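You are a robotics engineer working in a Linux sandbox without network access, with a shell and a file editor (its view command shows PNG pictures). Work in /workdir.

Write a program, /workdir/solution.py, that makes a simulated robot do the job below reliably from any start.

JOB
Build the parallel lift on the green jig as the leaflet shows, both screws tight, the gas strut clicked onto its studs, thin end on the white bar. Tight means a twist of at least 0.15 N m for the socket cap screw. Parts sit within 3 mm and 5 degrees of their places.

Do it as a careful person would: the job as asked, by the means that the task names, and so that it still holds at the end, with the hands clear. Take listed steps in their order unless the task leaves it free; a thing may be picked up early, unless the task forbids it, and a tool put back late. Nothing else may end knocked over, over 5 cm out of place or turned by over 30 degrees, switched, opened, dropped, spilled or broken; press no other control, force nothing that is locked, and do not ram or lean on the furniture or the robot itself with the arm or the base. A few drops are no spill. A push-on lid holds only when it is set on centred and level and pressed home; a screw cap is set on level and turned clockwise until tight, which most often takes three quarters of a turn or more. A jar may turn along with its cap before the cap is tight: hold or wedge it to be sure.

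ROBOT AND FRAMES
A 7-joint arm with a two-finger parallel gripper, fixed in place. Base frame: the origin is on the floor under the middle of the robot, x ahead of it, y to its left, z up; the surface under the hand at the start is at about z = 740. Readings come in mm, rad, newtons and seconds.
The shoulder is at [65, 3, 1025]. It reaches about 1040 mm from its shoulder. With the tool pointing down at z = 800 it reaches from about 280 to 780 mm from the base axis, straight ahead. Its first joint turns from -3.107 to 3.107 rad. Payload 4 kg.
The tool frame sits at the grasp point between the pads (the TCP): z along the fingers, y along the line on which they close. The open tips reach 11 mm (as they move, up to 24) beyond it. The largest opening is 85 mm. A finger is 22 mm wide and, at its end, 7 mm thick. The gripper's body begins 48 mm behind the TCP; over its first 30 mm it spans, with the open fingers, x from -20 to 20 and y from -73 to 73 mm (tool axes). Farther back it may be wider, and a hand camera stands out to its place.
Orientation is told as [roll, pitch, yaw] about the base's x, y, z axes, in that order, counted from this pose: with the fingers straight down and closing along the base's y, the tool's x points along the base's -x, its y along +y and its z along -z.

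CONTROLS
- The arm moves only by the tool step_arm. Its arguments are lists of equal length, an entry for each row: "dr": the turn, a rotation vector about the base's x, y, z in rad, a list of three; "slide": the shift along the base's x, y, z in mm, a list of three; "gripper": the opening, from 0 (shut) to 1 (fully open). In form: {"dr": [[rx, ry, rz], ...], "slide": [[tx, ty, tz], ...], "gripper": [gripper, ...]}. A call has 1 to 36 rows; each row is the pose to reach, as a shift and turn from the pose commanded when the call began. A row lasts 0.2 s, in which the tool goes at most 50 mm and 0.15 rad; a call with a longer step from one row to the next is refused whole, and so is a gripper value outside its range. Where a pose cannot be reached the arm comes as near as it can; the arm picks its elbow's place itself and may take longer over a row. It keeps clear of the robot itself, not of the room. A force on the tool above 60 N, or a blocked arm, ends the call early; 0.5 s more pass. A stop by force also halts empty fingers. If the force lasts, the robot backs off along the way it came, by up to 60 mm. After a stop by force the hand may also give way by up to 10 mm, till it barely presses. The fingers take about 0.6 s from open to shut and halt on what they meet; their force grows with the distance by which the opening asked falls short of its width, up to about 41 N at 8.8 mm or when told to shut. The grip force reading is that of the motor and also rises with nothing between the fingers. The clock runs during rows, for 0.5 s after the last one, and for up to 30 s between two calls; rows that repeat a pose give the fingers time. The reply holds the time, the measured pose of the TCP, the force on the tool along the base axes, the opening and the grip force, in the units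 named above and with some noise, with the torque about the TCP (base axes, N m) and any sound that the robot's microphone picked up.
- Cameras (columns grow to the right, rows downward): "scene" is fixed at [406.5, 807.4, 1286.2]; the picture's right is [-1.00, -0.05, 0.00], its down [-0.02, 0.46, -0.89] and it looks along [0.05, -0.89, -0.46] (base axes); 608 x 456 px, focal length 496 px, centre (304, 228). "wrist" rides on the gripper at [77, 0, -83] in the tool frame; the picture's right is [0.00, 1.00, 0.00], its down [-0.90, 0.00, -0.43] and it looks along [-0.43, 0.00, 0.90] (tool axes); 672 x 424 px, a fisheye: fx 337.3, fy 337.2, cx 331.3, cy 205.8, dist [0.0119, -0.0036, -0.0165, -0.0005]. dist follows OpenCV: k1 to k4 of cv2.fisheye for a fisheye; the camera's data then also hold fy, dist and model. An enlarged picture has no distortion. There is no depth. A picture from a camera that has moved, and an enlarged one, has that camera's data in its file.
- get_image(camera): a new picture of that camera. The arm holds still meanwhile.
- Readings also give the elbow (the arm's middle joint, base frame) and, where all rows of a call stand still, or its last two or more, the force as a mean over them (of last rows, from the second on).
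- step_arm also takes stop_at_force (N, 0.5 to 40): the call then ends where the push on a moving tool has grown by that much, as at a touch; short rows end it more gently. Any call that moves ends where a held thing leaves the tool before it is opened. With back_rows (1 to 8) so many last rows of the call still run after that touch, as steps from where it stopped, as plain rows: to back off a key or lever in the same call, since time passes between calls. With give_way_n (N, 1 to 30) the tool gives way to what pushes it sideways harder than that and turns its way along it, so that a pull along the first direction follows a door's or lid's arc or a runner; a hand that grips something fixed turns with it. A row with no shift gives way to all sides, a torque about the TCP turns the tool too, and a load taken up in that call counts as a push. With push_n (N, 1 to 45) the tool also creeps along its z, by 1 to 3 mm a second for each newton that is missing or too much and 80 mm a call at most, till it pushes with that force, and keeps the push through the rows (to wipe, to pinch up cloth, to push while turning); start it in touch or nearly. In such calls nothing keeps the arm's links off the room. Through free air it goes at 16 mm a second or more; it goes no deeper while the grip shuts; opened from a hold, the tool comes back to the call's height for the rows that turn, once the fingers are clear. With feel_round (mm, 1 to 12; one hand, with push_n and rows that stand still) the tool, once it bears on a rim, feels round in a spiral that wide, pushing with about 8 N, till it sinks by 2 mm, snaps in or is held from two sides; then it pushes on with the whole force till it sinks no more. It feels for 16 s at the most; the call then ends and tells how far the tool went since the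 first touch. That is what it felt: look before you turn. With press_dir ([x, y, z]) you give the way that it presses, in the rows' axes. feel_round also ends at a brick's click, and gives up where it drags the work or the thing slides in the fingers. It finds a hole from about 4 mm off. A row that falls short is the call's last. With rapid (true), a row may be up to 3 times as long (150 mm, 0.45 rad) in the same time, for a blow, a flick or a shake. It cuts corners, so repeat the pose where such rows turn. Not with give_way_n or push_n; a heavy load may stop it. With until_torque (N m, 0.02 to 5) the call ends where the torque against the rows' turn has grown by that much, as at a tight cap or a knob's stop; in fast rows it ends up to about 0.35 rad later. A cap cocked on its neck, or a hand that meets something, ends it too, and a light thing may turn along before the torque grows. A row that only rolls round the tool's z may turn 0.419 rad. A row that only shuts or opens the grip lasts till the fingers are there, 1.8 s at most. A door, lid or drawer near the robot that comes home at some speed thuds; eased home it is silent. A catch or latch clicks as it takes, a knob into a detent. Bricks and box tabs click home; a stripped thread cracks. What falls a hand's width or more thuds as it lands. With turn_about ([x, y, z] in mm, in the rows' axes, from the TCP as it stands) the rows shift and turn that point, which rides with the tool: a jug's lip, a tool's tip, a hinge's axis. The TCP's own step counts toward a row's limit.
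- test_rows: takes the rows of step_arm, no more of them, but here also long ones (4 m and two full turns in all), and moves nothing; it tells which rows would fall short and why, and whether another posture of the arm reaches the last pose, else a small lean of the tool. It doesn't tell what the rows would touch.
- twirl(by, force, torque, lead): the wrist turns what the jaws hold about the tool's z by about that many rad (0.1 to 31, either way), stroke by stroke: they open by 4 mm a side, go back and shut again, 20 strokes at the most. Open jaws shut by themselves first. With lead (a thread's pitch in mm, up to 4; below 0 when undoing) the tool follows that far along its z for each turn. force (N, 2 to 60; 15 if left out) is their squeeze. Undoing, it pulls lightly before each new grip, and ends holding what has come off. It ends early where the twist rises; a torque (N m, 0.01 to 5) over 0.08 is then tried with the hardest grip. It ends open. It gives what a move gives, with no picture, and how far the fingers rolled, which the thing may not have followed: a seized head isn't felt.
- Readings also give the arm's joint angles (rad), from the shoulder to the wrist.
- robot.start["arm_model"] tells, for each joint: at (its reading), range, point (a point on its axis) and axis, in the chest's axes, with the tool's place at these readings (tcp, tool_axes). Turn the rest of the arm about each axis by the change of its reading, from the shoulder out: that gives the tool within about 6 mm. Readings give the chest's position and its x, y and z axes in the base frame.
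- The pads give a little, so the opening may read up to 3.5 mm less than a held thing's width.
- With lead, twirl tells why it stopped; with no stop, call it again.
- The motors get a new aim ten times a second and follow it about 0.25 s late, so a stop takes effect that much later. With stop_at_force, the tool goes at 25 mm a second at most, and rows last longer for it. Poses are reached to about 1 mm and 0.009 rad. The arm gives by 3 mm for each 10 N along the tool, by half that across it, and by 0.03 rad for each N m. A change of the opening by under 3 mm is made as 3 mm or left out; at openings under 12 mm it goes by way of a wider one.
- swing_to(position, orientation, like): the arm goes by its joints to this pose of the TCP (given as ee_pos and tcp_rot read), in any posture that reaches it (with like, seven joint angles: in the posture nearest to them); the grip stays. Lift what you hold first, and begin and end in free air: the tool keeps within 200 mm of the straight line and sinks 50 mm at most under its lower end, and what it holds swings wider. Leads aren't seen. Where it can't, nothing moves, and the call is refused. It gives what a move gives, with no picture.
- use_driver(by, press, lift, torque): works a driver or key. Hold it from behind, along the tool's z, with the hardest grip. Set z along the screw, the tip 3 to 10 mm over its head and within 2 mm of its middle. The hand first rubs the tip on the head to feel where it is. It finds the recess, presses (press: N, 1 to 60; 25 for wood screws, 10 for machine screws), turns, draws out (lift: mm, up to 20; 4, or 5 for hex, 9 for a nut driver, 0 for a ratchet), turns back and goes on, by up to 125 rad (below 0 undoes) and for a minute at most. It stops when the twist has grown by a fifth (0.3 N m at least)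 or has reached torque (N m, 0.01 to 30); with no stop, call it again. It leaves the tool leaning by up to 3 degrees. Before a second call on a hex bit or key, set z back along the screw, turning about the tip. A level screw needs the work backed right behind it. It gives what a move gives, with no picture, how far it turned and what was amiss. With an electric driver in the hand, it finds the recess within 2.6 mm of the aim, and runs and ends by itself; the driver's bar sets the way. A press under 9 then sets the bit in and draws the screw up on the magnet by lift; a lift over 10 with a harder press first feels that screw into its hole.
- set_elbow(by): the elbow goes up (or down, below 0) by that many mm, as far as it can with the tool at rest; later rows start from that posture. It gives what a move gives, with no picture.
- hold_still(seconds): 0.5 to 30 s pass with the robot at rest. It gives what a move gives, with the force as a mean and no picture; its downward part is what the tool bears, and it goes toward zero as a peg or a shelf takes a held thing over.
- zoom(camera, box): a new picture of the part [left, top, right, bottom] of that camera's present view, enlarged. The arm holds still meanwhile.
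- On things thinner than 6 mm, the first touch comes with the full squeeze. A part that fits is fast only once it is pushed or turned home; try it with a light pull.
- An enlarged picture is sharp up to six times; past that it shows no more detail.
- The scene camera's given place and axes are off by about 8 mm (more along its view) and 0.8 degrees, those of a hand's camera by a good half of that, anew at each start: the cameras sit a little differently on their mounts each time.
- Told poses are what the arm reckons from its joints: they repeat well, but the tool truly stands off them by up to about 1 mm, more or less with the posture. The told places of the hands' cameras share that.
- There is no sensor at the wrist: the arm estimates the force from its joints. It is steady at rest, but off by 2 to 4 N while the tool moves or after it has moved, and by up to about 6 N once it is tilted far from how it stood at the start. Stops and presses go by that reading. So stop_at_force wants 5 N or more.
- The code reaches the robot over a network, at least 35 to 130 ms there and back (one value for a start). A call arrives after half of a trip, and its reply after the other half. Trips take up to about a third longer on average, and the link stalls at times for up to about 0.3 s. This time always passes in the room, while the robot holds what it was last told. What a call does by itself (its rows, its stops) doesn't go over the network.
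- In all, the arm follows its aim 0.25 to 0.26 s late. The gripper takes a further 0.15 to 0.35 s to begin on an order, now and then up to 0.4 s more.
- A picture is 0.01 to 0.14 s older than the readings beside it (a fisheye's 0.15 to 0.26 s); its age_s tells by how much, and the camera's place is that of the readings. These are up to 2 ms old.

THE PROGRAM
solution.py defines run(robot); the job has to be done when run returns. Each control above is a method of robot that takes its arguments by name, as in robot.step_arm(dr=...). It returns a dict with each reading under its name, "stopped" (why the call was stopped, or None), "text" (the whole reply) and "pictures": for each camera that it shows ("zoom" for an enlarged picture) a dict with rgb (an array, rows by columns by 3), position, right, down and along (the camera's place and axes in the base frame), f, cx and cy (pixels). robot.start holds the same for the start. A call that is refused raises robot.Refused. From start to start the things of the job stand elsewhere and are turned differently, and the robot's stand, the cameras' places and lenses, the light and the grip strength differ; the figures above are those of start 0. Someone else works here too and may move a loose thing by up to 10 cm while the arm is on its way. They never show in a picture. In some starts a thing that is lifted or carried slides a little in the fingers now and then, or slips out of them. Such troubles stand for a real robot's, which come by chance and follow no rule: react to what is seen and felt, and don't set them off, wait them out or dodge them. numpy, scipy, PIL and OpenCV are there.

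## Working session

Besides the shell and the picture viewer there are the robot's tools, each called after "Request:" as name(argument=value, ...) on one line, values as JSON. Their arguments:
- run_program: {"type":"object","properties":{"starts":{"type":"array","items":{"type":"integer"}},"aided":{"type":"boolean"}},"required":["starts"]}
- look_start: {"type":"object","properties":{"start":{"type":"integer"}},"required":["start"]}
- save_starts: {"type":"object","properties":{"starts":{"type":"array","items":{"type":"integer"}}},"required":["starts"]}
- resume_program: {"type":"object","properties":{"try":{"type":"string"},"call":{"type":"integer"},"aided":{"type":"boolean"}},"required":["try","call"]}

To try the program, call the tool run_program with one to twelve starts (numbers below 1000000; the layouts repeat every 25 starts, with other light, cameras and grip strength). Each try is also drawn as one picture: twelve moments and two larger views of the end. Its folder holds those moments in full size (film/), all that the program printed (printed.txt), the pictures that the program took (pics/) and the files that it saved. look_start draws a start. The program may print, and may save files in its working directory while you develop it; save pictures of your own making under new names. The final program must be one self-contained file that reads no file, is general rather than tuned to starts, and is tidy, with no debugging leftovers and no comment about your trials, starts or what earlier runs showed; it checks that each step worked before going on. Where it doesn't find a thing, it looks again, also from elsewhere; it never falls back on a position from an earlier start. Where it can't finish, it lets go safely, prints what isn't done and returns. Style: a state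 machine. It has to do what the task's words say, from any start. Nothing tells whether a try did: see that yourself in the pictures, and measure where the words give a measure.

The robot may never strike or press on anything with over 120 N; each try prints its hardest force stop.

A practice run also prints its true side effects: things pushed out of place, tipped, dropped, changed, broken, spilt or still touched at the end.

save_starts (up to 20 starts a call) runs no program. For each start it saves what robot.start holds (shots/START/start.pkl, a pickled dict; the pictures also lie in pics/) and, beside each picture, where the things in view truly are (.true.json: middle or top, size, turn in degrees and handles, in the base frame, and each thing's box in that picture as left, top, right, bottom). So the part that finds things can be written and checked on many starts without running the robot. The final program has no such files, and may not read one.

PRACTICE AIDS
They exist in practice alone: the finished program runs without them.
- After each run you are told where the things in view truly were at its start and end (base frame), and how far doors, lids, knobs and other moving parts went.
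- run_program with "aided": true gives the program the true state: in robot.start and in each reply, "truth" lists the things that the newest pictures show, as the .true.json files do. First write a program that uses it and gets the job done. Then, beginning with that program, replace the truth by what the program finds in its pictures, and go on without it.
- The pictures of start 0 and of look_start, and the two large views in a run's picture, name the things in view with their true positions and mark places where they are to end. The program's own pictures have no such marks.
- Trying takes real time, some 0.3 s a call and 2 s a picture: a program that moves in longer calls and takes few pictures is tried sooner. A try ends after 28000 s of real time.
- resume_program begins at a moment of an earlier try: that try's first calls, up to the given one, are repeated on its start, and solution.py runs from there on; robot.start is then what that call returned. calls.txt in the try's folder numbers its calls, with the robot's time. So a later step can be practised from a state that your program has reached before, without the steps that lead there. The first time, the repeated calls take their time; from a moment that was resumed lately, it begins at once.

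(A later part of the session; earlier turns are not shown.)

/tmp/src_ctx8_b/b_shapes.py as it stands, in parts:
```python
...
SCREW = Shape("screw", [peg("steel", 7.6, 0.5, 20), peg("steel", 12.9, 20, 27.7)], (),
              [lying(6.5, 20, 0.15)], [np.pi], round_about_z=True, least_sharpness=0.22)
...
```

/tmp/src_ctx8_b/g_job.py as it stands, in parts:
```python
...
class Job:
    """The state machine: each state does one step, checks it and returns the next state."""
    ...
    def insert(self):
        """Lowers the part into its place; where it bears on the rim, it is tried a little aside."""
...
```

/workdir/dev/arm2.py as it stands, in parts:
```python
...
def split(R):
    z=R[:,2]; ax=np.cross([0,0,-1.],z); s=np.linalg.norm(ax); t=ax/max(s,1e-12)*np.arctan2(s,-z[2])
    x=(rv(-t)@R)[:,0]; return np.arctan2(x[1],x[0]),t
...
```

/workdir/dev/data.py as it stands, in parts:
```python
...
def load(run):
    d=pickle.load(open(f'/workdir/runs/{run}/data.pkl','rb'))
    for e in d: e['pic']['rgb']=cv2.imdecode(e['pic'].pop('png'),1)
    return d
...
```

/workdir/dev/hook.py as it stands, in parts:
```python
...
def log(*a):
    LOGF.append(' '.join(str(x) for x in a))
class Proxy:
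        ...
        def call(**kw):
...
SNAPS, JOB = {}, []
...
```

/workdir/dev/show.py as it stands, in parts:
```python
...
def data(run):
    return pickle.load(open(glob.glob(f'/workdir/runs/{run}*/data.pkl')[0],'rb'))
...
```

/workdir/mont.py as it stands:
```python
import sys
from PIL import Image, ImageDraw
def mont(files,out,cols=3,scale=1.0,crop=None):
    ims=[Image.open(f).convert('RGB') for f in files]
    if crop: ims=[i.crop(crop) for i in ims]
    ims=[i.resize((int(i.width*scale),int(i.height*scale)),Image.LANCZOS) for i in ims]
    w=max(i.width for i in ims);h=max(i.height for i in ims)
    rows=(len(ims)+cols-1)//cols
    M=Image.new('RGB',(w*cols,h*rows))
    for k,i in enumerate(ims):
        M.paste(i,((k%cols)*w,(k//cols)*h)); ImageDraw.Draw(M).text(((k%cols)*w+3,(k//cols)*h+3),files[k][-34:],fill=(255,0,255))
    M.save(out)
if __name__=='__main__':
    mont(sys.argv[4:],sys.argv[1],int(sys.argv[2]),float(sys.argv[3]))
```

View /tmp/a.png

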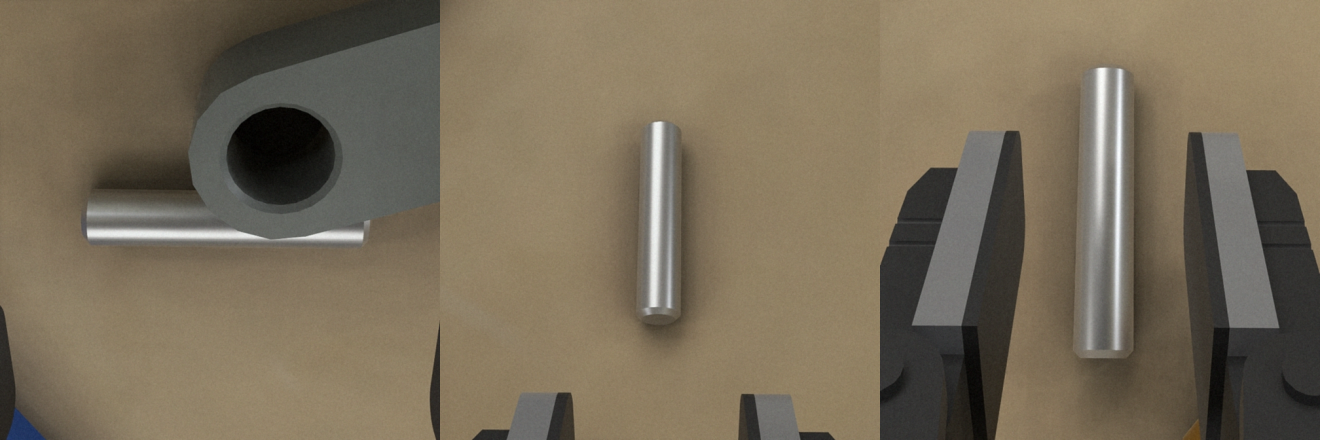

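```bash
cd /workdir; cat > dev/cp.py <<'E'
"""cp.py RUN out cols scale call... : montage of the zooms taken at these calls"""
import sys,glob,os
sys.path.insert(0,'/workdir')
from mont import mont
def pic_of(run):
    calls=[int(l.split()[0]) for l in open(f'runs/{run}/calls.txt') if l.rstrip().endswith('zoom')]
    pics=sorted(glob.glob(f'runs/{run}/pics/*_zoom.png'),key=lambda f:int(os.path.basename(f).split('_')[0]))
    return dict(zip(calls,pics)),len(calls),len(pics)
if __name__=='__main__':
    files=[]
    for a in sys.argv[4:]:
        if 'start' in a: m,n1,n2=pic_of(a); print(n1,n2)
        else: files.append(m[int(a)])
    mont(files,sys.argv[1],int(sys.argv[2]),float(sys.argv[3]))
E
python dev/cp.py /tmp/a.png 4 0.8 044_start21 660 662 670 671 044_start22 739 741 748 749; ls runs/044_start21/pics | grep png | sed -n 70,80p
```

```text
304 304
179 179
1127_zoom.png
1129_zoom.png
1131_zoom.png
1133_zoom.png
1135_zoom.png
1151_zoom.png
1153_zoom.png
1155_zoom.png
1157_zoom.png
1163_zoom.png
1164_zoom.png
```

View /tmp/a.png

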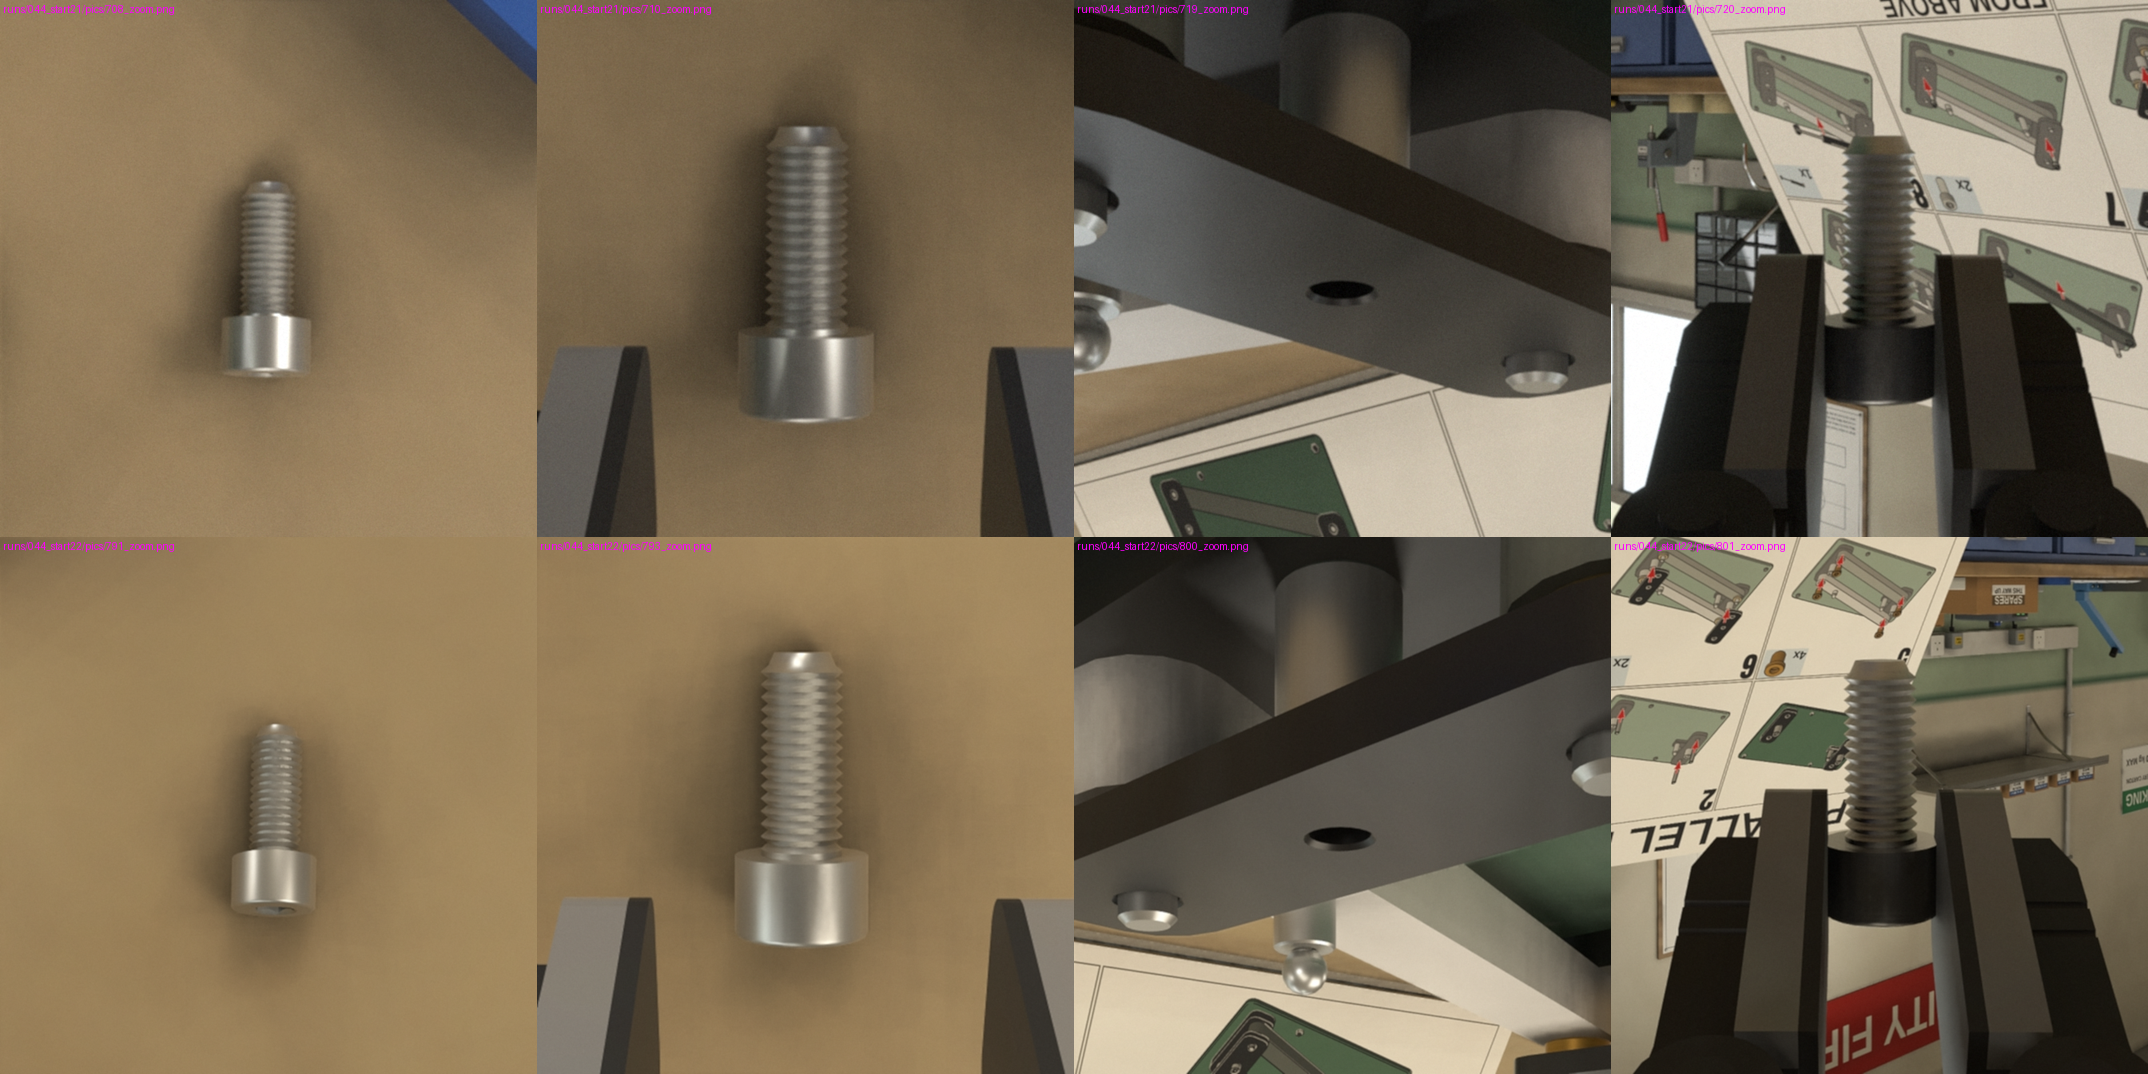

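```bash
cd /workdir; cat build.py; cat > dev/screwlog.py <<'E'
_ga = Proxy.__getattr__
def _ga2(s, name):
    call = _ga(s, name)
    def c2(**kw):
        o = call(**kw); j = JOB and JOB[0]
        if j and j.slot and j.slot.shape is SCREW and o.get('truth') and 'ee_pos' in o:
            for t in o['truth']:
                if 'cap screw' in t['name'] and np.linalg.norm(t['centre'] - j.slot.thing.centre) < 60:
                    log('      SCREW', t['name'][-8:], 'off slot', t['centre'] - j.slot.thing.centre, 'yaw', t['yaw'], 'tilt', t['tilt'], {k: v for k, v in t.items() if k in ('top',)})
        return o
    return c2
Proxy.__getattr__ = _ga2
_tighten, BAD = Job.tighten, [0]
def tighten(j):
    try: return _tighten(j)
    except Trouble:
        BAD[0] += 1
        if BAD[0] >= 2: return None
        raise
Job.tighten = tighten
E
python build.py dev "stop=screw 2" extra=dev/screwlog.py; python -c "import solution"; python - <<'E'
import pickle
d=pickle.load(open('/workdir/runs/043_start81/data.pkl','rb'))
for t in d['pics'][-8]['truth']:
    if 'screw' in t['name']: print(t)
E
```

```text
"""build.py final | dev [stop=NAME] [resume=RUN:CALL] [extra=FILE]"""
import sys,glob,re,pickle,base64
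src=''.join(open(f).read() for f in sorted(glob.glob('/workdir/src/*.py')))
if sys.argv[1]=='dev':
    o=dict(a.split('=') for a in sys.argv[2:]); res=None
    if 'resume' in o:
        r,c=o['resume'].split(':'); s=pickle.load(open(glob.glob(f'/workdir/runs/{r}*/data.pkl')[0],'rb'))['snaps'][int(c)]; s['call']=int(c)
        res=base64.b64encode(pickle.dumps(s)).decode()
    states=re.findall(r'\n    def (\w+)\(self\):',src[src.index('# ----- states'):])
    src+='\nSTOP, RESUME, STATES = %r, %r, %r\n'%(o.get('stop'),res,states)+open('/workdir/dev/hook.py').read()
    if 'extra' in o: src+=open(o['extra']).read()
open('/workdir/solution.py','w').write(src)
compile(src,'solution.py','exec')
{'name': 'socket cap screw', 'centre': [546.0, -420.0, 745.0], 'size': [13.0, 13.0, 28.0], 'yaw': 124.0, 'tilt': 81, 'foot_top_z': [735.0, 756.0]}
{'name': 'socket cap screw', 'centre': [683.0, -26.0, 788.0], 'size': [13.0, 13.0, 28.0], 'yaw': 74.0, 'tilt': 0, 'foot_top_z': [774.0, 802.0]}
```

Request:
run_program(starts=[20,21,22], aided=true)

```text
start 20: the program ran to its end; ended at 1248 s after 761 calls; force stops 0; side effects: none; picture: runs/045_start20/film.png
truly, at the start (base frame, mm): ground pivot dowel middle [335.0, 485.0, 769.0], turned -92.0 degrees; flanged bush middle [272.0, 492.0, 753.0], turned -129.0 degrees; ground pivot dowel middle [334.0, 435.0, 769.0], turned -92.0 degrees; flanged bush middle [581.0, 296.0, 753.0], turned -119.0 degrees; ground pivot dowel middle [333.0, 385.0, 769.0], turned -92.0 degrees; flanged bush middle [265.0, 594.0, 753.0], turned 71.0 degrees; ground pivot dowel middle [331.0, 336.0, 769.0], turned -92.0 degrees; flanged bush middle [371.0, 595.0, 753.0], turned -152.0 degrees; plain lift bar middle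 [321.0, 75.0, 750.0], turned 112.0 degrees; studded lift bar middle [503.0, 438.0, 760.0], turned -88.0 degrees; lift side plate middle [412.0, -220.0, 760.0], turned 4.0 degrees; lift side plate middle [484.0, -216.0, 760.0], turned 4.0 degrees; socket cap screw middle [667.0, -174.0, 745.0], turned 21.0 degrees; socket cap screw middle [435.0, -88.0, 745.0], turned -99.0 degrees; short gas strut middle [751.0, -213.0, 749.0], turned -55.0 degrees; pin and bush board middle [361.0, 410.0, 747.0], turned -92.0 degrees
truly, at the end (base frame, mm): ground pivot dowel middle [488.0, 224.0, 773.0], turned -141.0 degrees; ground pivot dowel middle [502.0, -24.0, 773.0], turned -137.0 degrees; ground pivot dowel middle [578.0, 224.0, 773.0], turned -119.0 degrees; plain lift bar middle [450.0, 99.0, 770.0], turned -107.0 degrees; studded lift bar middle [540.0, 99.0, 780.0], turned -107.0 degrees; lift side plate middle [534.0, 223.0, 790.0], turned 90.0 degrees; lift side plate middle [457.0, -24.0, 790.0], turned 90.0 degrees; socket cap screw middle [475.0, 127.0, 753.0], turned 167.0 degrees; socket cap screw middle [533.0, 224.0, 788.0], turned 159.0 degrees; short gas strut middle [751.0, -213.0, 749.0], turned -55.0 degrees; lift leaflet middle [788.0, 159.0, 873.0], turned -100.0 degrees; pin and bush board middle [361.0, 409.0, 747.0], turned -92.0 degrees
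tighten: the screw 1 does not stand in its hole

start 21: the program ran to its end; ended at 1453 s after 845 calls; force stops 0; side effects: none; picture: runs/045_start21/film.png
truly, at the start (base frame, mm): ground pivot dowel middle [386.0, 393.0, 769.0], turned -93.0 degrees; flanged bush middle [434.0, 152.0, 753.0], turned 91.0 degrees; ground pivot dowel middle [384.0, 343.0, 769.0], turned -93.0 degrees; flanged bush middle [504.0, 174.0, 753.0], turned 58.0 degrees; ground pivot dowel middle [381.0, 293.0, 769.0], turned -93.0 degrees; flanged bush middle [344.0, 305.0, 753.0], turned -4.0 degrees; ground pivot dowel middle [379.0, 243.0, 769.0], turned -93.0 degrees; flanged bush middle [309.0, 218.0, 753.0], turned -39.0 degrees; plain lift bar middle [352.0, -63.0, 750.0], turned -89.0 degrees; studded lift bar middle [626.0, 319.0, 760.0], turned -110.0 degrees; lift side plate middle [483.0, -389.0, 760.0], turned 4.0 degrees; lift side plate middle [555.0, -384.0, 760.0], turned 4.0 degrees; socket cap screw middle [640.0, -285.0, 745.0], turned 91.0 degrees; socket cap screw middle [405.0, -234.0, 745.0], turned -114.0 degrees; short gas strut middle [727.0, -414.0, 749.0], turned -50.0 degrees; pin and bush board middle [411.0, 317.0, 747.0], turned -93.0 degrees
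truly, at the end (base frame, mm): ground pivot dowel middle [552.0, -174.0, 773.0], turned -160.0 degrees; ground pivot dowel middle [628.0, 74.0, 773.0], turned -138.0 degrees; ground pivot dowel middle [538.0, 74.0, 773.0], turned -138.0 degrees; plain lift bar middle [500.0, -50.0, 770.0], turned 73.0 degrees; studded lift bar middle [590.0, -50.0, 780.0], turned -107.0 degrees; lift side plate middle [583.0, 74.0, 790.0], turned 90.0 degrees; lift side plate middle [507.0, -175.0, 790.0], turned 90.0 degrees; socket cap screw middle [507.0, -174.0, 788.0], turned -46.0 degrees; socket cap screw middle [583.0, 74.0, 788.0], turned 101.0 degrees; short gas strut middle [727.0, -414.0, 749.0], turned -50.0 degrees; side plate rest middle [519.0, -386.0, 748.0], turned -86.0 degrees; screw and key board middle [394.0, -382.0, 751.0], turned -96.0 degrees; t-handle hex key middle [389.0, -431.0, 795.0], turned -96.0 degrees; lift leaflet middle [843.0, -53.0, 873.0], turned -87.0 degrees
take: the bush has been moved

start 22: the program ran to its end; ended at 1325 s after 743 calls; force stops 0; side effects: none; picture: runs/045_start22/film.png
truly, at the start (base frame, mm): ground pivot dowel middle [387.0, 370.0, 769.0], turned -90.0 degrees; flanged bush middle [627.0, 195.0, 753.0], turned -91.0 degrees; ground pivot dowel middle [387.0, 320.0, 769.0], turned -90.0 degrees; flanged bush middle [473.0, 150.0, 753.0], turned -44.0 degrees; ground pivot dowel middle [387.0, 270.0, 769.0], turned -90.0 degrees; flanged bush middle [397.0, 133.0, 753.0], turned -119.0 degrees; ground pivot dowel middle [387.0, 220.0, 769.0], turned -90.0 degrees; flanged bush middle [329.0, 258.0, 753.0], turned 122.0 degrees; plain lift bar middle [378.0, -63.0, 750.0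], turned -89.0 degrees; studded lift bar middle [628.0, 360.0, 760.0], turned -117.0 degrees; lift side plate middle [480.0, -374.0, 760.0], turned 0.0 degrees; lift side plate middle [552.0, -374.0, 760.0], turned 0.0 degrees; socket cap screw middle [623.0, -404.0, 745.0], turned -47.0 degrees; socket cap screw middle [447.0, -240.0, 745.0], turned -93.0 degrees; short gas strut middle [755.0, -344.0, 749.0], turned -45.0 degrees; pin and bush board middle [415.0, 295.0, 747.0], turned -90.0 degrees
truly, at the end (base frame, mm): ground pivot dowel middle [538.0, 75.0, 773.0], turned -135.0 degrees; ground pivot dowel middle [628.0, 74.0, 773.0], turned -135.0 degrees; flanged bush middle [628.0, 75.0, 773.0], turned -66.0 degrees; ground pivot dowel middle [552.0, -174.0, 773.0], turned -158.0 degrees; plain lift bar middle [500.0, -50.0, 770.0], turned 73.0 degrees; studded lift bar middle [590.0, -50.0, 780.0], turned -107.0 degrees; lift side plate middle [583.0, 75.0, 790.0], turned 90.0 degrees; lift side plate middle [507.0, -175.0, 790.0], turned 90.0 degrees; socket cap screw middle [583.0, 74.0, 788.0], turned 92.0 degrees; socket cap screw middle [507.0, -174.0, 788.0], turned -146.0 degrees; short gas strut middle [755.0, -344.0, 749.0], turned -45.0 degrees; side plate rest middle [516.0, -374.0, 748.0], turned -90.0 degrees; screw and key board middle [399.0, -435.0, 751.0], turned -85.0 degrees; t-handle hex key middle [404.0, -485.0, 795.0], turned -85.0 degrees; lift leaflet middle [847.0, -27.0, 873.0], turned -81.0 degrees
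```

```bash
cd /workdir; cat > dev/sl.sh <<'E'
#!/bin/bash
# screw phases, compact
awk '/^== inspect screw/{p=1} /^== choose/{if(p&&!/screw/)p=p} p' runs/$1/log.txt | grep -v "fit r\|TEXT" | cut -c1-190
E
chmod +x dev/sl.sh; dev/sl.sh 045_start20 | sed -n 1,125p
```

```text
== inspect screw 1 after call 642
   #643 step_arm n19  pos [ 653.5 -241.4  846.4] F [ 0.1  0.  -1.1] w 26.9 j2 -0.45  
   #644 zoom pic70
   move screw [ 667.54 -173.7   745.35] final cost 0.3+0.4+2.5 open 27 27 from [633.37  -0.3  767.28   1.7    0.25   0.03] to [525.29   0.48 818.25   1.48  -1.17   0.1 ]
== take screw 1 after call 644
   #645 step_arm n8  pos [ 665.4 -187.7  798.5] F [-0.1  0.7 -0.8] w 26.9 j2 -0.44  
   #646 zoom pic71
   #647 step_arm n5  pos [ 665.3 -186.6  785.5] F [ 0.1  0.6 -1.7] w 26.9 j2 -0.44  
   #648 step_arm n9 {'stop_at_force': 8.0} pos [ 664.9 -188.1  767.1] F [-0.5  1.  -1.1] w 26.9 j2 -0.43  
   #649 step_arm n4  pos [ 664.9 -186.9  768.2] F [-0.7  1.  -1.4] w 26.9 j2 -0.43  
   #650 step_arm n4  pos [ 664.7 -186.9  767.3] F [-0.6  0.9 -0.7] w 26.9 j2 -0.43  
   #651 step_arm n2  pos [ 664.7 -186.9  767.2] F [-0.6  1.  -0.6] w 12.8 j2 -0.43  
   #652 step_arm n1  pos [ 665.  -187.4  783.9] F [ 0.5 -0.8 -0.7] w 12.8 j2 -0.44  
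      HELD socket cap screw at [668.0, -175.0, 762.0] in tool [-0.81  0.64  0.23] yaw 22.0 tilt 80 belief tilt 81
== aim screw 1 after call 652
   #653 step_arm n25  pos [505.7 293.1 890.6] F [-0.4 -3.4 -2.2] w 12.8 j2 0.02  
      HELD socket cap screw at [513.0, 275.0, 875.0] in tool [-0.94 -0.14 -0.1 ] yaw 98.0 tilt 1 belief tilt 0
   #654 zoom pic72
   #655 zoom pic73
      SLIDE 0.0
== insert screw 1 after call 655
   #656 step_arm n9  pos [527.2 241.9 828.6] F [ 0.3 -2.8 -1.5] w 12.8 j2 0.03  
      HELD socket cap screw at [535.0, 224.0, 812.0] in tool [-0.02  0.4   0.29] yaw 98.0 tilt 1 belief tilt 0
      SCREW ap screw off slot [ 1.4  -0.43 24.6 ] yaw 98.0 tilt 1 {}
   #657 step_arm n4  pos [528.1 243.1 828. ] F [-0.1 -2.7 -1.5] w 12.8 j2 0.03  
      HELD socket cap screw at [536.0, 225.0, 812.0] in tool [-0.66  0.42  0.27] yaw 97.0 tilt 1 belief tilt 0
      SCREW ap screw off slot [ 2.4   0.57 24.6 ] yaw 97.0 tilt 1 {}
   #658 step_arm n4  pos [528.1 243.1 828. ] F [-0.3 -2.7 -1.4] w 12.8 j2 0.03  
      HELD socket cap screw at [536.0, 225.0, 812.0] in tool [-0.66  0.42  0.27] yaw 97.0 tilt 1 belief tilt 0
      SCREW ap screw off slot [ 2.4   0.57 24.6 ] yaw 97.0 tilt 1 {}
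   #659 step_arm n4  pos [527.1 242.5 827.6] F [-0.5 -2.  -1.6] w 12.8 j2 0.03  
      HELD socket cap screw at [535.0, 224.0, 811.0] in tool [-0.25  0.27  0.84] yaw 97.0 tilt 1 belief tilt 0
      SCREW ap screw off slot [ 1.4  -0.43 23.6 ] yaw 97.0 tilt 1 {}
   #660 step_arm n4  pos [527.1 242.5 827.5] F [-0.8 -2.  -1.5] w 12.8 j2 0.03  
      HELD socket cap screw at [535.0, 224.0, 811.0] in tool [-0.34  0.27  0.8 ] yaw 97.0 tilt 1 belief tilt 0
      SCREW ap screw off slot [ 1.4  -0.43 23.6 ] yaw 97.0 tilt 1 {}
   #661 step_arm n1  pos [527.7 242.8 825.5] F [-0.7 -2.  -1.5] w 12.8 j2 0.03  
      HELD socket cap screw at [535.0, 224.0, 809.0] in tool [-0.36 -0.4   0.85] yaw 97.0 tilt 1 belief tilt 0
      SCREW ap screw off slot [ 1.4  -0.43 21.6 ] yaw 97.0 tilt 1 {}
   #662 step_arm n1  pos [527.8 243.  823.3] F [-0.6 -2.4 -0.8] w 12.8 j2 0.03  
      HELD socket cap screw at [535.0, 225.0, 807.0] in tool [-0.24 -0.24  0.05] yaw 97.0 tilt 1 belief tilt 0
      SCREW ap screw off slot [ 1.4   0.57 19.6 ] yaw 97.0 tilt 1 {}
   #663 step_arm n1  pos [527.9 243.1 819.9] F [ 0.1 -2.2 -1. ] w 12.8 j2 0.03  
      HELD socket cap screw at [535.0, 225.0, 804.0] in tool [-0.63 -0.33 -0.05] yaw 97.0 tilt 1 belief tilt 0
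      SCREW ap screw off slot [ 1.4   0.57 16.6 ] yaw 97.0 tilt 1 {}
   #664 step_arm n1  pos [527.9 243.  817.8] F [-1.  -1.9 -1.3] w 12.8 j2 0.03  
      HELD socket cap screw at [535.0, 225.0, 801.0] in tool [ 0.23 -0.28  0.21] yaw 97.0 tilt 1 belief tilt 0
      SCREW ap screw off slot [ 1.4   0.57 13.6 ] yaw 97.0 tilt 1 {}
   #665 step_arm n1  pos [527.9 243.  818. ] F [-0.9 -1.8 -1.4] w 12.8 j2 0.03  
      HELD socket cap screw at [535.0, 225.0, 802.0] in tool [-0.5  -0.28 -0.1 ] yaw 97.0 tilt 1 belief tilt 0
      SCREW ap screw off slot [ 1.4   0.57 14.6 ] yaw 97.0 tilt 1 {}
== leave_in_place screw 1 after call 665
   #666 step_arm n2  pos [528.  243.2 818.6] F [-0.8 -2.6 -1.5] w 26.9 j2 0.03  
      HELD socket cap screw at [477.0, 127.0, 753.0] in tool [ 17.47 -91.42  82.69] yaw 97.0 tilt 80 belief tilt 1
   #667 step_arm n2  pos [527.8 242.8 838.7] F [ 0.5 -3.2 -3. ] w 26.9 j2 0.03  
== choose screw 1 after call 667
   move screw [ 667.38 -173.7   745.82] final cost 0.3+0.4+2.5 open 27 27 from [633.37  -0.3  767.28   1.7    0.25   0.03] to [526.72   0.48 818.25   1.48  -1.17   0.1 ]
== tighten screw 1 after call 667
   #668 step_arm n26  pos [534.2 224.4 841.1] F [ 0.5 -0.1 -1.6] w 26.9 j2 -0.13  
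   #669 step_arm n4  pos [533.4 223.9 840.1] F [ 1.1  0.1 -1.5] w 26.9 j2 -0.13  
   #670 step_arm n4  pos [533.4 224.5 840.7] F [ 1.3 -0.8 -0.8] w 26.9 j2 -0.13  
   #671 step_arm n4  pos [533.4 224.5 840.5] F [ 1.  -1.5 -0.7] w 26.9 j2 -0.13  
   #672 step_arm n4  pos [533.6 224.5 840.7] F [ 1.3 -1.3 -0.8] w 26.9 j2 -0.13  
   #673 step_arm n8 {'stop_at_force': 8.0} pos [533.5 224.3 827.1] F [ 0.6 -0.2 -1. ] w 26.9 j2 -0.13  
   #674 twirl n0 {'by': 25, 'force': 15, 'torque': 0.25, 'lead': 1.25} pos [533.5 224.3 825.9] F [ 0.1  0.1 -0.6] w 0.0 j2 -0.13 the jaws are shut, and hold nothing 
   #675 step_arm n2  pos [533.5 224.3 825.9] F [ 0.   0.1 -0.8] w 25.9 j2 -0.13  
   #676 step_arm n1  pos [533.5 224.2 841.7] F [-0.1  0.2 -1.3] w 25.9 j2 -0.13  
   #677 step_arm n5  pos [533.9 224.8 840.6] F [ 0.2 -0.4 -0.7] w 25.9 j2 -0.13  
!! tighten Trouble('the screw 1 does not stand in its hole')
== recover screw 1 after call 677
== survey screw 1 after call 677
   #678 step_arm n21  pos [ 314.7 -257.7  995.3] F [ 1.4  0.3 -1.8] w 85.1 j2 0.29  
   #679 zoom pic74
   #680 step_arm n10  pos [ 404.9 -111.7  995.2] F [ 1.5  0.  -1.5] w 85.1 j2 0.06  
   #681 zoom pic75
   #682 step_arm n10  pos [417.   57.6 995. ] F [ 0.1 -0.8 -0.6] w 85.1 j2 -0.16  
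   #683 zoom pic76
   #684 step_arm n10  pos [352.  214.9 995.1] F [-0.4 -0.3  0. ] w 85.1 j2 -0.40  
   #685 zoom pic77
   #686 step_arm n10  pos [221.  324.5 995.3] F [ 0.4  0.8 -1.3] w 85.1 j2 -0.64  
   #687 zoom pic78
   #688 step_arm n11  pos [ 339.5  562.8 1066.7] F [ 0.3 -0.1 -1.2] w 85.1 j2 -0.53  
   #689 zoom pic79
   #690 step_arm n11  pos [ 565.5  371.9 1068.3] F [ 0.3 -0.8 -1.2] w 85.1 j2 -0.43  
   #691 zoom pic80
   #692 step_arm n11  pos [ 679.6  100.8 1067.5] F [-0.5 -0.6 -0.4] w 85.1 j2 -0.28  
   #693 zoom pic81
   #694 step_arm n11  pos [ 657.3 -194.8 1067. ] F [ 0.  -0.8 -0.4] w 85.1 j2 -0.16  
   #695 zoom pic82
   #696 step_arm n11  pos [ 501.8 -445.4 1067.9] F [ 0.3 -1.8 -0.8] w 85.1 j2 0.00  
   #697 zoom pic83
== find_parts screw 1 after call 697
       jig [495.51 100.15 769.4 ] yaw -0.0 sc 0.79 sh 0.00 wk 0.00 share 0.00
       dowel [578.5  224.68 773.3 ] yaw -0.0 sc 1.00 sh 0.00 wk 0.00 share 0.00
       dowel [488.67 224.44 773.3 ] yaw -0.0 sc 1.00 sh 0.00 wk 0.00 share 0.00
       dowel [502.51 -24.1  773.3 ] yaw -0.0 sc 1.00 sh 0.00 wk 0.00 share 0.00
       dowel [412.23 -24.01 773.3 ] yaw -0.0 sc 1.00 sh 0.00 wk 0.00 share 0.00
       plain bar [450.51 100.18 769.8 ] yaw -107.0 sc 1.00 sh 0.00 wk 0.00 share 0.00
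       white bar [540.51 100.13 779.4 ] yaw -107.0 sc 1.00 sh 0.00 wk 0.00 share 0.00
       bush [578.22 223.88 772.8 ] yaw -0.0 sc 1.00 sh 0.00 wk 0.00 share 0.00
       bush [489.84 224.51 772.8 ] yaw -0.0 sc 1.00 sh 0.00 wk 0.00 share 0.00
       bush [502.61 -24.31 772.8 ] yaw -0.0 sc 1.00 sh 0.00 wk 0.00 share 0.00
       bush [412.92 -23.83 772.8 ] yaw -0.0 sc 1.00 sh 0.00 wk 0.00 share 0.00
       plate [533.97 224.49 789.3 ] yaw -0.0 sc 1.00 sh 0.00 wk 0.00 share 0.00
       plate [457.47 -24.03 789.3 ] yaw -0.0 sc 1.00 sh 0.00 wk 0.00 share 0.00
       leaflet [788.87 159.41 868.03] yaw -10.2 sc 0.74 sh 0.39 wk 0.00 share 0.55
       key [ 330.49 -301.3   794.8 ] yaw -86.1 sc 0.72 sh 0.55 wk 0.00 share 1.00
       dowel board [362.3  409.18 746.8 ] yaw -91.5 sc 0.98 sh 0.77 wk 0.00 share 1.00
       plate rest [ 449.23 -217.61  747.8 ] yaw -86.4 sc 0.98 sh 0.55 wk 0.00 share 1.00
       key board [ 328.22 -250.39  751.8 ] yaw -86.0 sc 0.95 sh 0.68 wk 0.00 share 0.96
       strut [ 751.98 -211.77  748.2 ] yaw -55.3 sc 0.67 sh 0.47 wk 0.00 share 1.00
       screw [435.49 -87.84 745.35] yaw 22.6 sc 0.79 sh 0.45 wk 0.00 share 1.00
       screw [714.93 -38.41 745.35] yaw -12.7 sc 0.35 sh 0.28 wk 0.00 share 0.57
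   cpu 26 s
== choose screw 1 after call 697
   move screw [435.49 -87.84 745.35] stage cost 1.0+0.2+3.7 open 42 42 from [385.47  -0.23 764.33  -0.95   0.    -0.  ] to [540.02  -0.26 764.33   0.26  -0.    -0.  ]
   cpu 7 s
== inspect screw 1 after call 697
   #698 step_arm n17  pos [416.3 -30.5 861.9] F [ 1.9 -0.7 -0.2] w 41.6 j2 0.00  
   #699 zoom pic84
   #700 step_arm n19  pos [ 384.7 -125.4  829.2] F [-0.6  0.  -1.3] w 41.6 j2 -0.77  
   #701 zoom pic85
   #702 step_arm n17  pos [413.8  -1.  872.7] F [ 0.3 -1.4 -0.9] w 41.6 j2 0.33  
   #703 zoom pic86
   move screw [435.33 -87.81 745.35] stage cost 1.0+0.2+3.7 open 42 42 from [385.31  -0.23 764.33  -0.96  -0.    -0.  ] to [540.02  -0.26 764.33   0.26  -0.    -0.  ]
```

```bash
cd /workdir; cat > dev/t42.py <<'E'
import glob,re,sys,numpy as np
num=lambda s:[float(x) for x in re.findall(r'-?\d+\.?\d*',s)]
for f in sorted(glob.glob('runs/*/log.txt')):
    L=open(f).read().split('\n')
    for i,l in enumerate(L):
        if re.match(r'== (leave_in_place|let_go|release)\w* screw',l):
            back=[x for x in L[max(0,i-140):i]]
            mv=[x for x in back if 'move screw' in x]
            held=[x for x in back[-6:] if 'HELD' in x]; call=[x for x in back[-6:] if '#' in x]
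            after=[x for x in L[i:i+4] if 'HELD' in x]
            tw=[x for x in L[i:i+60] if ' twirl ' in x or 'met something' in x]
            if not(mv and call): continue
            to=num(mv[-1].split('to [')[1]); fr=num(mv[-1].split('from [')[1].split(']')[0])
            pos=num(call[-1].split('pos')[1].split('w')[0])
            ok='met' if tw and 'met some' in tw[0] else 'GONE' if tw and 'hold nothing' in tw[0] else 'ok' if tw else '?'
            def h(x):
                if not x: return None
                n=num(x[-1].split(' at ')[1]); return n
            a,b=h(held),h(after)
            hole=num(tw[0].split('pos')[1])[:2] if tw and 'pos' in tw[0] else [0,0]
            s='%s %-4s pitch %.2f lean %.2f z %.1f F %s'%(f[5:16],ok,np.hypot(*fr[4:6]),np.hypot(*to[4:6]),pos[2],pos[3:6])
            if a: s+=' held off %s z %.0f tilt %.0f'%(np.round(np.array(a[:2])-hole,1),a[2],a[7])
            if a and b: s+=' -> d %s tilt %.0f'%(np.array(b[:3])-a[:3],b[7])
            print(s)
E
python dev/t42.py
```

```text
042_start54 ok   pitch 0.25 lean 1.17 z 818.4 F [-0.2, -1.8, 2.4] held off [ 1.  -0.3] z 801 tilt 1 -> d [-1.  0. -6.] tilt 0
042_start54 ok   pitch 0.25 lean 1.17 z 817.8 F [-1.3, 0.5, 1.5] held off [0.1 0.2] z 800 tilt 1 -> d [ 0.  0. -5.] tilt 0
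042_start56 ok   pitch 0.25 lean 1.17 z 817.6 F [-1.4, 2.6, 1.0] held off [-0.3  2.5] z 800 tilt 2 -> d [ 0. -2. -5.] tilt 0
042_start58 ok   pitch 0.25 lean 1.17 z 817.1 F [-2.0, -0.2, 0.8] held off [-1.1  1.2] z 801 tilt 1 -> d [ 1. -2. -6.] tilt 0
043_start64 ok   pitch 0.25 lean 1.17 z 817.6 F [1.4, -0.4, -1.5] held off [ 0.4 -1.2] z 801 tilt 2 -> d [ 0.  1. -6.] tilt 0
043_start81 ok   pitch 0.25 lean 1.17 z 821.9 F [4.1, -2.8, 2.1] held off [1.  1.1] z 805 tilt 1 -> d [ -1.  -2. -10.] tilt 0
043_start81 ok   pitch 0.25 lean 1.17 z 817.7 F [1.7, -3.5, 0.7] held off [ 2.1 -0.1] z 800 tilt 1 -> d [ 1. -4. -4.] tilt 21
043_start83 ok   pitch 0.25 lean 1.17 z 818.4 F [0.4, 2.5, 1.2] held off [-0.1 -1.4] z 801 tilt 1 -> d [ 0.  1. -6.] tilt 0
043_start83 ok   pitch 0.25 lean 1.17 z 818.4 F [-1.3, 3.4, 0.3] held off [ 1.4 -1.4] z 800 tilt 2 -> d [-3.  2. -2.] tilt 9
043_start85 ok   pitch 0.25 lean 1.18 z 816.4 F [-1.6, 1.8, -0.2] held off [2.7 1.1] z 801 tilt 1 -> d [-2. -1. -6.] tilt 0
043_start85 ok   pitch 0.25 lean 1.17 z 817.8 F [1.9, 0.2, -0.3] held off [-0.4 -0.5] z 802 tilt 1 -> d [ 1.  1. -7.] tilt 0
045_start20 GONE pitch 0.25 lean 1.17 z 818.0 F [-0.9, -1.8, -1.4] held off [1.5 0.7] z 802 tilt 1 -> d [-58. -98. -49.] tilt 80
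045_start20 ok   pitch 0.25 lean 1.17 z 817.3 F [-0.5, -3.0, -1.6] held off [ 1.  -0.3] z 800 tilt 1 -> d [-1.  0. -5.] tilt 0
045_start21 ok   pitch 0.95 lean 0.47 z 821.5 F [-3.0, 2.1, 0.7] held off [ 0.2 -0.1] z 795 tilt 0 -> d [0. 0. 0.] tilt 0
045_start22 ok   pitch 0.25 lean 1.17 z 818.0 F [-1.2, -1.1, -1.8] held off [-0.5 -0.4] z 800 tilt 1 -> d [ 0.  0. -5.] tilt 0
045_start22 ok   pitch 0.25 lean 1.17 z 818.3 F [-1.8, 1.0, -0.9] held off [0.4 0.5] z 801 tilt 1 -> d [ 0.  1. -5.] tilt 12
```

```bash
cd /workdir; grep -n "^== " runs/038_start53/log.txt | grep screw | head -12; awk '/^== insert screw/{c++} c==1' runs/038_start53/log.txt | head -30 | cut -c1-200; grep -n "screw" runs/045_start21/log.txt | grep "==\|move\|!!" | cut -c1-200
```

```text
1772:== inspect screw 1 after call 932
1777:== take screw 1 after call 934
1787:== aim screw 1 after call 940
1792:== recover screw 1 after call 941
1794:== survey screw 1 after call 942
1815:== find_parts screw 1 after call 962
1838:== choose screw 1 after call 962
1841:== inspect screw 1 after call 962
1857:== take screw 1 after call 968
1867:== aim screw 1 after call 974
1875:== insert screw 1 after call 977
1901:== choose screw 1 after call 990
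== insert screw 1 after call 977
   #978 step_arm n8  pos [669.4  87.8 831.1] F [-2.5 -0.9  2.6] w 12.8 j2 0.01  
      HELD socket cap screw at [683.0, 74.0, 811.0] in tool [ 0.1  -0.36 -0.05] yaw 90.0 tilt 1 belief tilt 0
   #979 step_arm n4  pos [670.1  87.2 831.1] F [-3.4 -0.3  2. ] w 12.8 j2 0.01  
      HELD socket cap screw at [683.0, 73.0, 811.0] in tool [ 0.12 -0.73 -0.19] yaw 90.0 tilt 1 belief tilt 0
   #980 step_arm n4  pos [669.2  87.6 831.9] F [-2.3 -1.   1.6] w 12.8 j2 0.01  
      HELD socket cap screw at [683.0, 74.0, 812.0] in tool [-0.06 -0.02 -0.17] yaw 90.0 tilt 1 belief tilt 0
   #981 step_arm n4  pos [670.2  87.1 830.9] F [-2.8 -0.3  2.9] w 12.8 j2 0.01  
      HELD socket cap screw at [683.0, 74.0, 811.0] in tool [ 0.53 -0.18 -1.  ] yaw 90.0 tilt 1 belief tilt 0
   #982 step_arm n4  pos [670.2  87.1 831. ] F [-2.8 -0.6  2.9] w 12.8 j2 0.01  
      HELD socket cap screw at [683.0, 73.0, 811.0] in tool [ 0.18 -0.87 -0.38] yaw 90.0 tilt 1 belief tilt 0
   #983 step_arm n1  pos [668.7  87.4 828.8] F [-1.1  0.4  4.1] w 12.8 j2 0.01  
      HELD socket cap screw at [682.0, 74.0, 809.0] in tool [ 0.11 -0.02 -0.61] yaw 90.0 tilt 1 belief tilt 0
   #984 step_arm n1  pos [668.8  87.6 826.7] F [-1.7 -0.3  4.3] w 12.8 j2 0.01  
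      HELD socket cap screw at [682.0, 74.0, 807.0] in tool [-0.02 -0.26 -0.62] yaw 90.0 tilt 1 belief tilt 0
   #985 step_arm n1  pos [668.8  87.4 824.5] F [-1.8 -0.6  4.2] w 12.8 j2 0.01  
      HELD socket cap screw at [682.0, 74.0, 805.0] in tool [-0.09 -0.1  -0.85] yaw 90.0 tilt 1 belief tilt 0
   #986 step_arm n1  pos [668.6  87.5 821.7] F [-1.7 -0.3  4.7] w 12.8 j2 0.01  
      HELD socket cap screw at [682.0, 74.0, 802.0] in tool [-0.06 -0.04 -0.56] yaw 90.0 tilt 1 belief tilt 0
   #987 step_arm n1  pos [668.6  87.5 820.7] F [-1.4 -0.1  4. ] w 12.8 j2 0.01  
      HELD socket cap screw at [682.0, 74.0, 801.0] in tool [-0.06 -0.02 -0.56] yaw 90.0 tilt 1 belief tilt 0
   #988 step_arm n1  pos [668.4  87.5 821.5] F [-1.9 -0.3  3.5] w 12.8 j2 0.01  
      HELD socket cap screw at [682.0, 74.0, 802.0] in tool [-0.31  0.12 -0.57] yaw 90.0 tilt 1 belief tilt 0
   #989 step_arm n2  pos [668.5  87.5 821.5] F [-1.9 -0.3  3.7] w 26.8 j2 0.01  
      HELD socket cap screw at [683.0, 74.0, 795.0] in tool [4.87 0.7  4.19] yaw 90.0 tilt 0 belief tilt 0
   #990 step_arm n2  pos [669.1  87.1 841.6] F [-2.4 -0.5  1. ] w 26.8 j2 0.01  
== choose screw 1 after call 990
   move screw [ 739.   -293.87  744.65] final cost 0.6+0.3+2.4 open 27 27 from [732.84  -0.43 767.49   1.12   0.45  -0.22] to [615.93   0.14 821.11   2.21  -0.74  -0.55]
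== tighten screw 1 after call 990
   #991 step_arm n29  pos [683.2  74.3 840.6] F [-1.8 -1.8  0.2] w 26.8 j2 -0.19  
1246:   move screw [ 405.62 -234.71  745.2 ] final cost 0.3+1.6+2.5 open 27 27 from [405.02  -0.58 767.12  -0.38  -0.09  -0.23] to [517.05   0.17 818.09   2.19  -0.96  -0.68]
1247:== inspect screw 1 after call 684
1250:      fit r7.0 f- screw [ 405.69 -234.97  745.2 ] yaw 124.6 sc 0.71 sh 0.20 wk 0.00 share 1.00 moved [ 0.07 -0.26  0.  ] turn 0.1 pics [86]
1251:   move screw [ 405.69 -234.97  745.2 ] final cost 0.3+1.6+2.5 open 27 27 from [405.21  -0.58 767.12  -0.38  -0.09  -0.23] to [517.05   0.17 818.09   2.19  -0.96  -0.68]
1252:== take screw 1 after call 686
1255:      fit r3.0 f4 screw [ 405.69 -235.09  747.71] yaw 124.6 sc 0.72 sh 0.18 wk 0.00 share 1.00 moved [ 0.   -0.12  2.51] turn 0.0 pics [86, 87]
1256:      fit r0.5 f- screw [ 405.61 -235.13  747.71] yaw 124.3 sc 0.72 sh 0.17 wk 0.00 share 1.00 moved [-0.07 -0.04  0.  ] turn 0.4 pics [87]
1262:== aim screw 1 after call 692
1272:== insert screw 1 after call 696
1438:== leave_in_place screw 1 after call 751
1444:== choose screw 1 after call 753
1447:   move screw [ 405.69 -235.09  747.71] final cost 0.3+1.6+2.5 open 27 27 from [405.21  -0.58 767.12  -0.38  -0.09  -0.23] to [516.63   0.17 818.09   2.19  -0.96  -0.68]
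1448:== tighten screw 1 after call 754
1491:== choose screw 1 after call 773
1492:   move screw [ 640.31 -285.27  745.2 ] stage cost 0.0+0.0+3.4 open 27 27 from [657.39  -0.46 765.16  -0.07  -0.     0.  ] to [659.51  -0.49 765.16  -1.61  -0.    -0.  ]
1494:== inspect screw 2 after call 773
1497:      fit r7.0 f- screw [ 640.39 -285.7   745.2 ] yaw -30.5 sc 0.76 sh 0.20 wk 0.00 share 1.00 moved [ 0.08 -0.43  0.  ] turn 0.2 pics [90]
1498:   move screw [ 640.39 -285.7   745.2 ] stage cost 0.0+0.0+3.4 open 27 27 from [657.64  -0.46 765.16  -0.07  -0.     0.  ] to [659.51  -0.49 765.16  -1.61  -0.    -0.  ]
1500:== take screw 2 after call 775
1503:      fit r3.0 f4 screw [ 640.4  -285.77  745.69] yaw -30.1 sc 0.77 sh 0.19 wk 0.00 share 1.00 moved [ 0.01 -0.07  0.48] turn 0.3 pics [90, 91]
1504:      fit r0.5 f- screw [ 640.36 -285.82  745.69] yaw -29.9 sc 0.75 sh 0.18 wk 0.00 share 1.00 moved [-0.04 -0.06  0.  ] turn 0.3 pics [91]
1510:== lay_down screw 2 after call 781
1527:== leave_on_table screw 2 after call 789
1531:== choose screw 2 after call 791
1533:   move screw [ 648.44 -298.9   745.2 ] final cost 1.1+1.1+0.9 open 27 27 from [659.16  -0.51 763.92   1.55   0.95  -0.02] to [495.42  -0.37 824.96  -0.02   0.01   0.47]
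1534:== inspect screw 2 after call 792
1538:      fit r7.0 f- screw [ 648.46 -300.46  745.2 ] yaw -120.1 sc 0.79 sh 0.26 wk 0.00 share 0.57 moved [ 0.03 -1.55  0.  ] turn 0.1 pics [92]
1539:   move screw [ 648.46 -300.46  745.2 ] final cost 1.1+1.1+0.9 open 27 27 from [659.9   -0.51 763.92   1.55   0.95  -0.02] to [495.42  -0.37 824.96  -0.02   0.01   0.47]
1540:== take screw 2 after call 795
1543:      fit r3.0 f4 screw [ 649.35 -299.24  744.68] yaw -120.6 sc 0.83 sh 0.20 wk 0.00 share 1.00 moved [ 0.89  1.22 -0.52] turn 0.5 pics [92, 93]
1544:      fit r0.5 f- screw [ 649.36 -299.26  744.68] yaw -120.8 sc 0.79 sh 0.18 wk 0.00 share 1.00 moved [ 0.01 -0.01  0.  ] turn 0.1 pics [93]
1550:== aim screw 2 after call 801
1558:== insert screw 2 after call 804
1613:== leave_in_place screw 2 after call 822
1619:== choose screw 2 after call 824
1620:   move screw [ 649.35 -299.24  744.68] final cost 1.1+1.1+0.9 open 27 27 from [659.9   -0.51 763.92   1.55   0.95  -0.02] to [495.37  -0.37 824.96  -0.02   0.01   0.47]
1621:== tighten screw 2 after call 824
1668:== choose screw 2 after call 845
```

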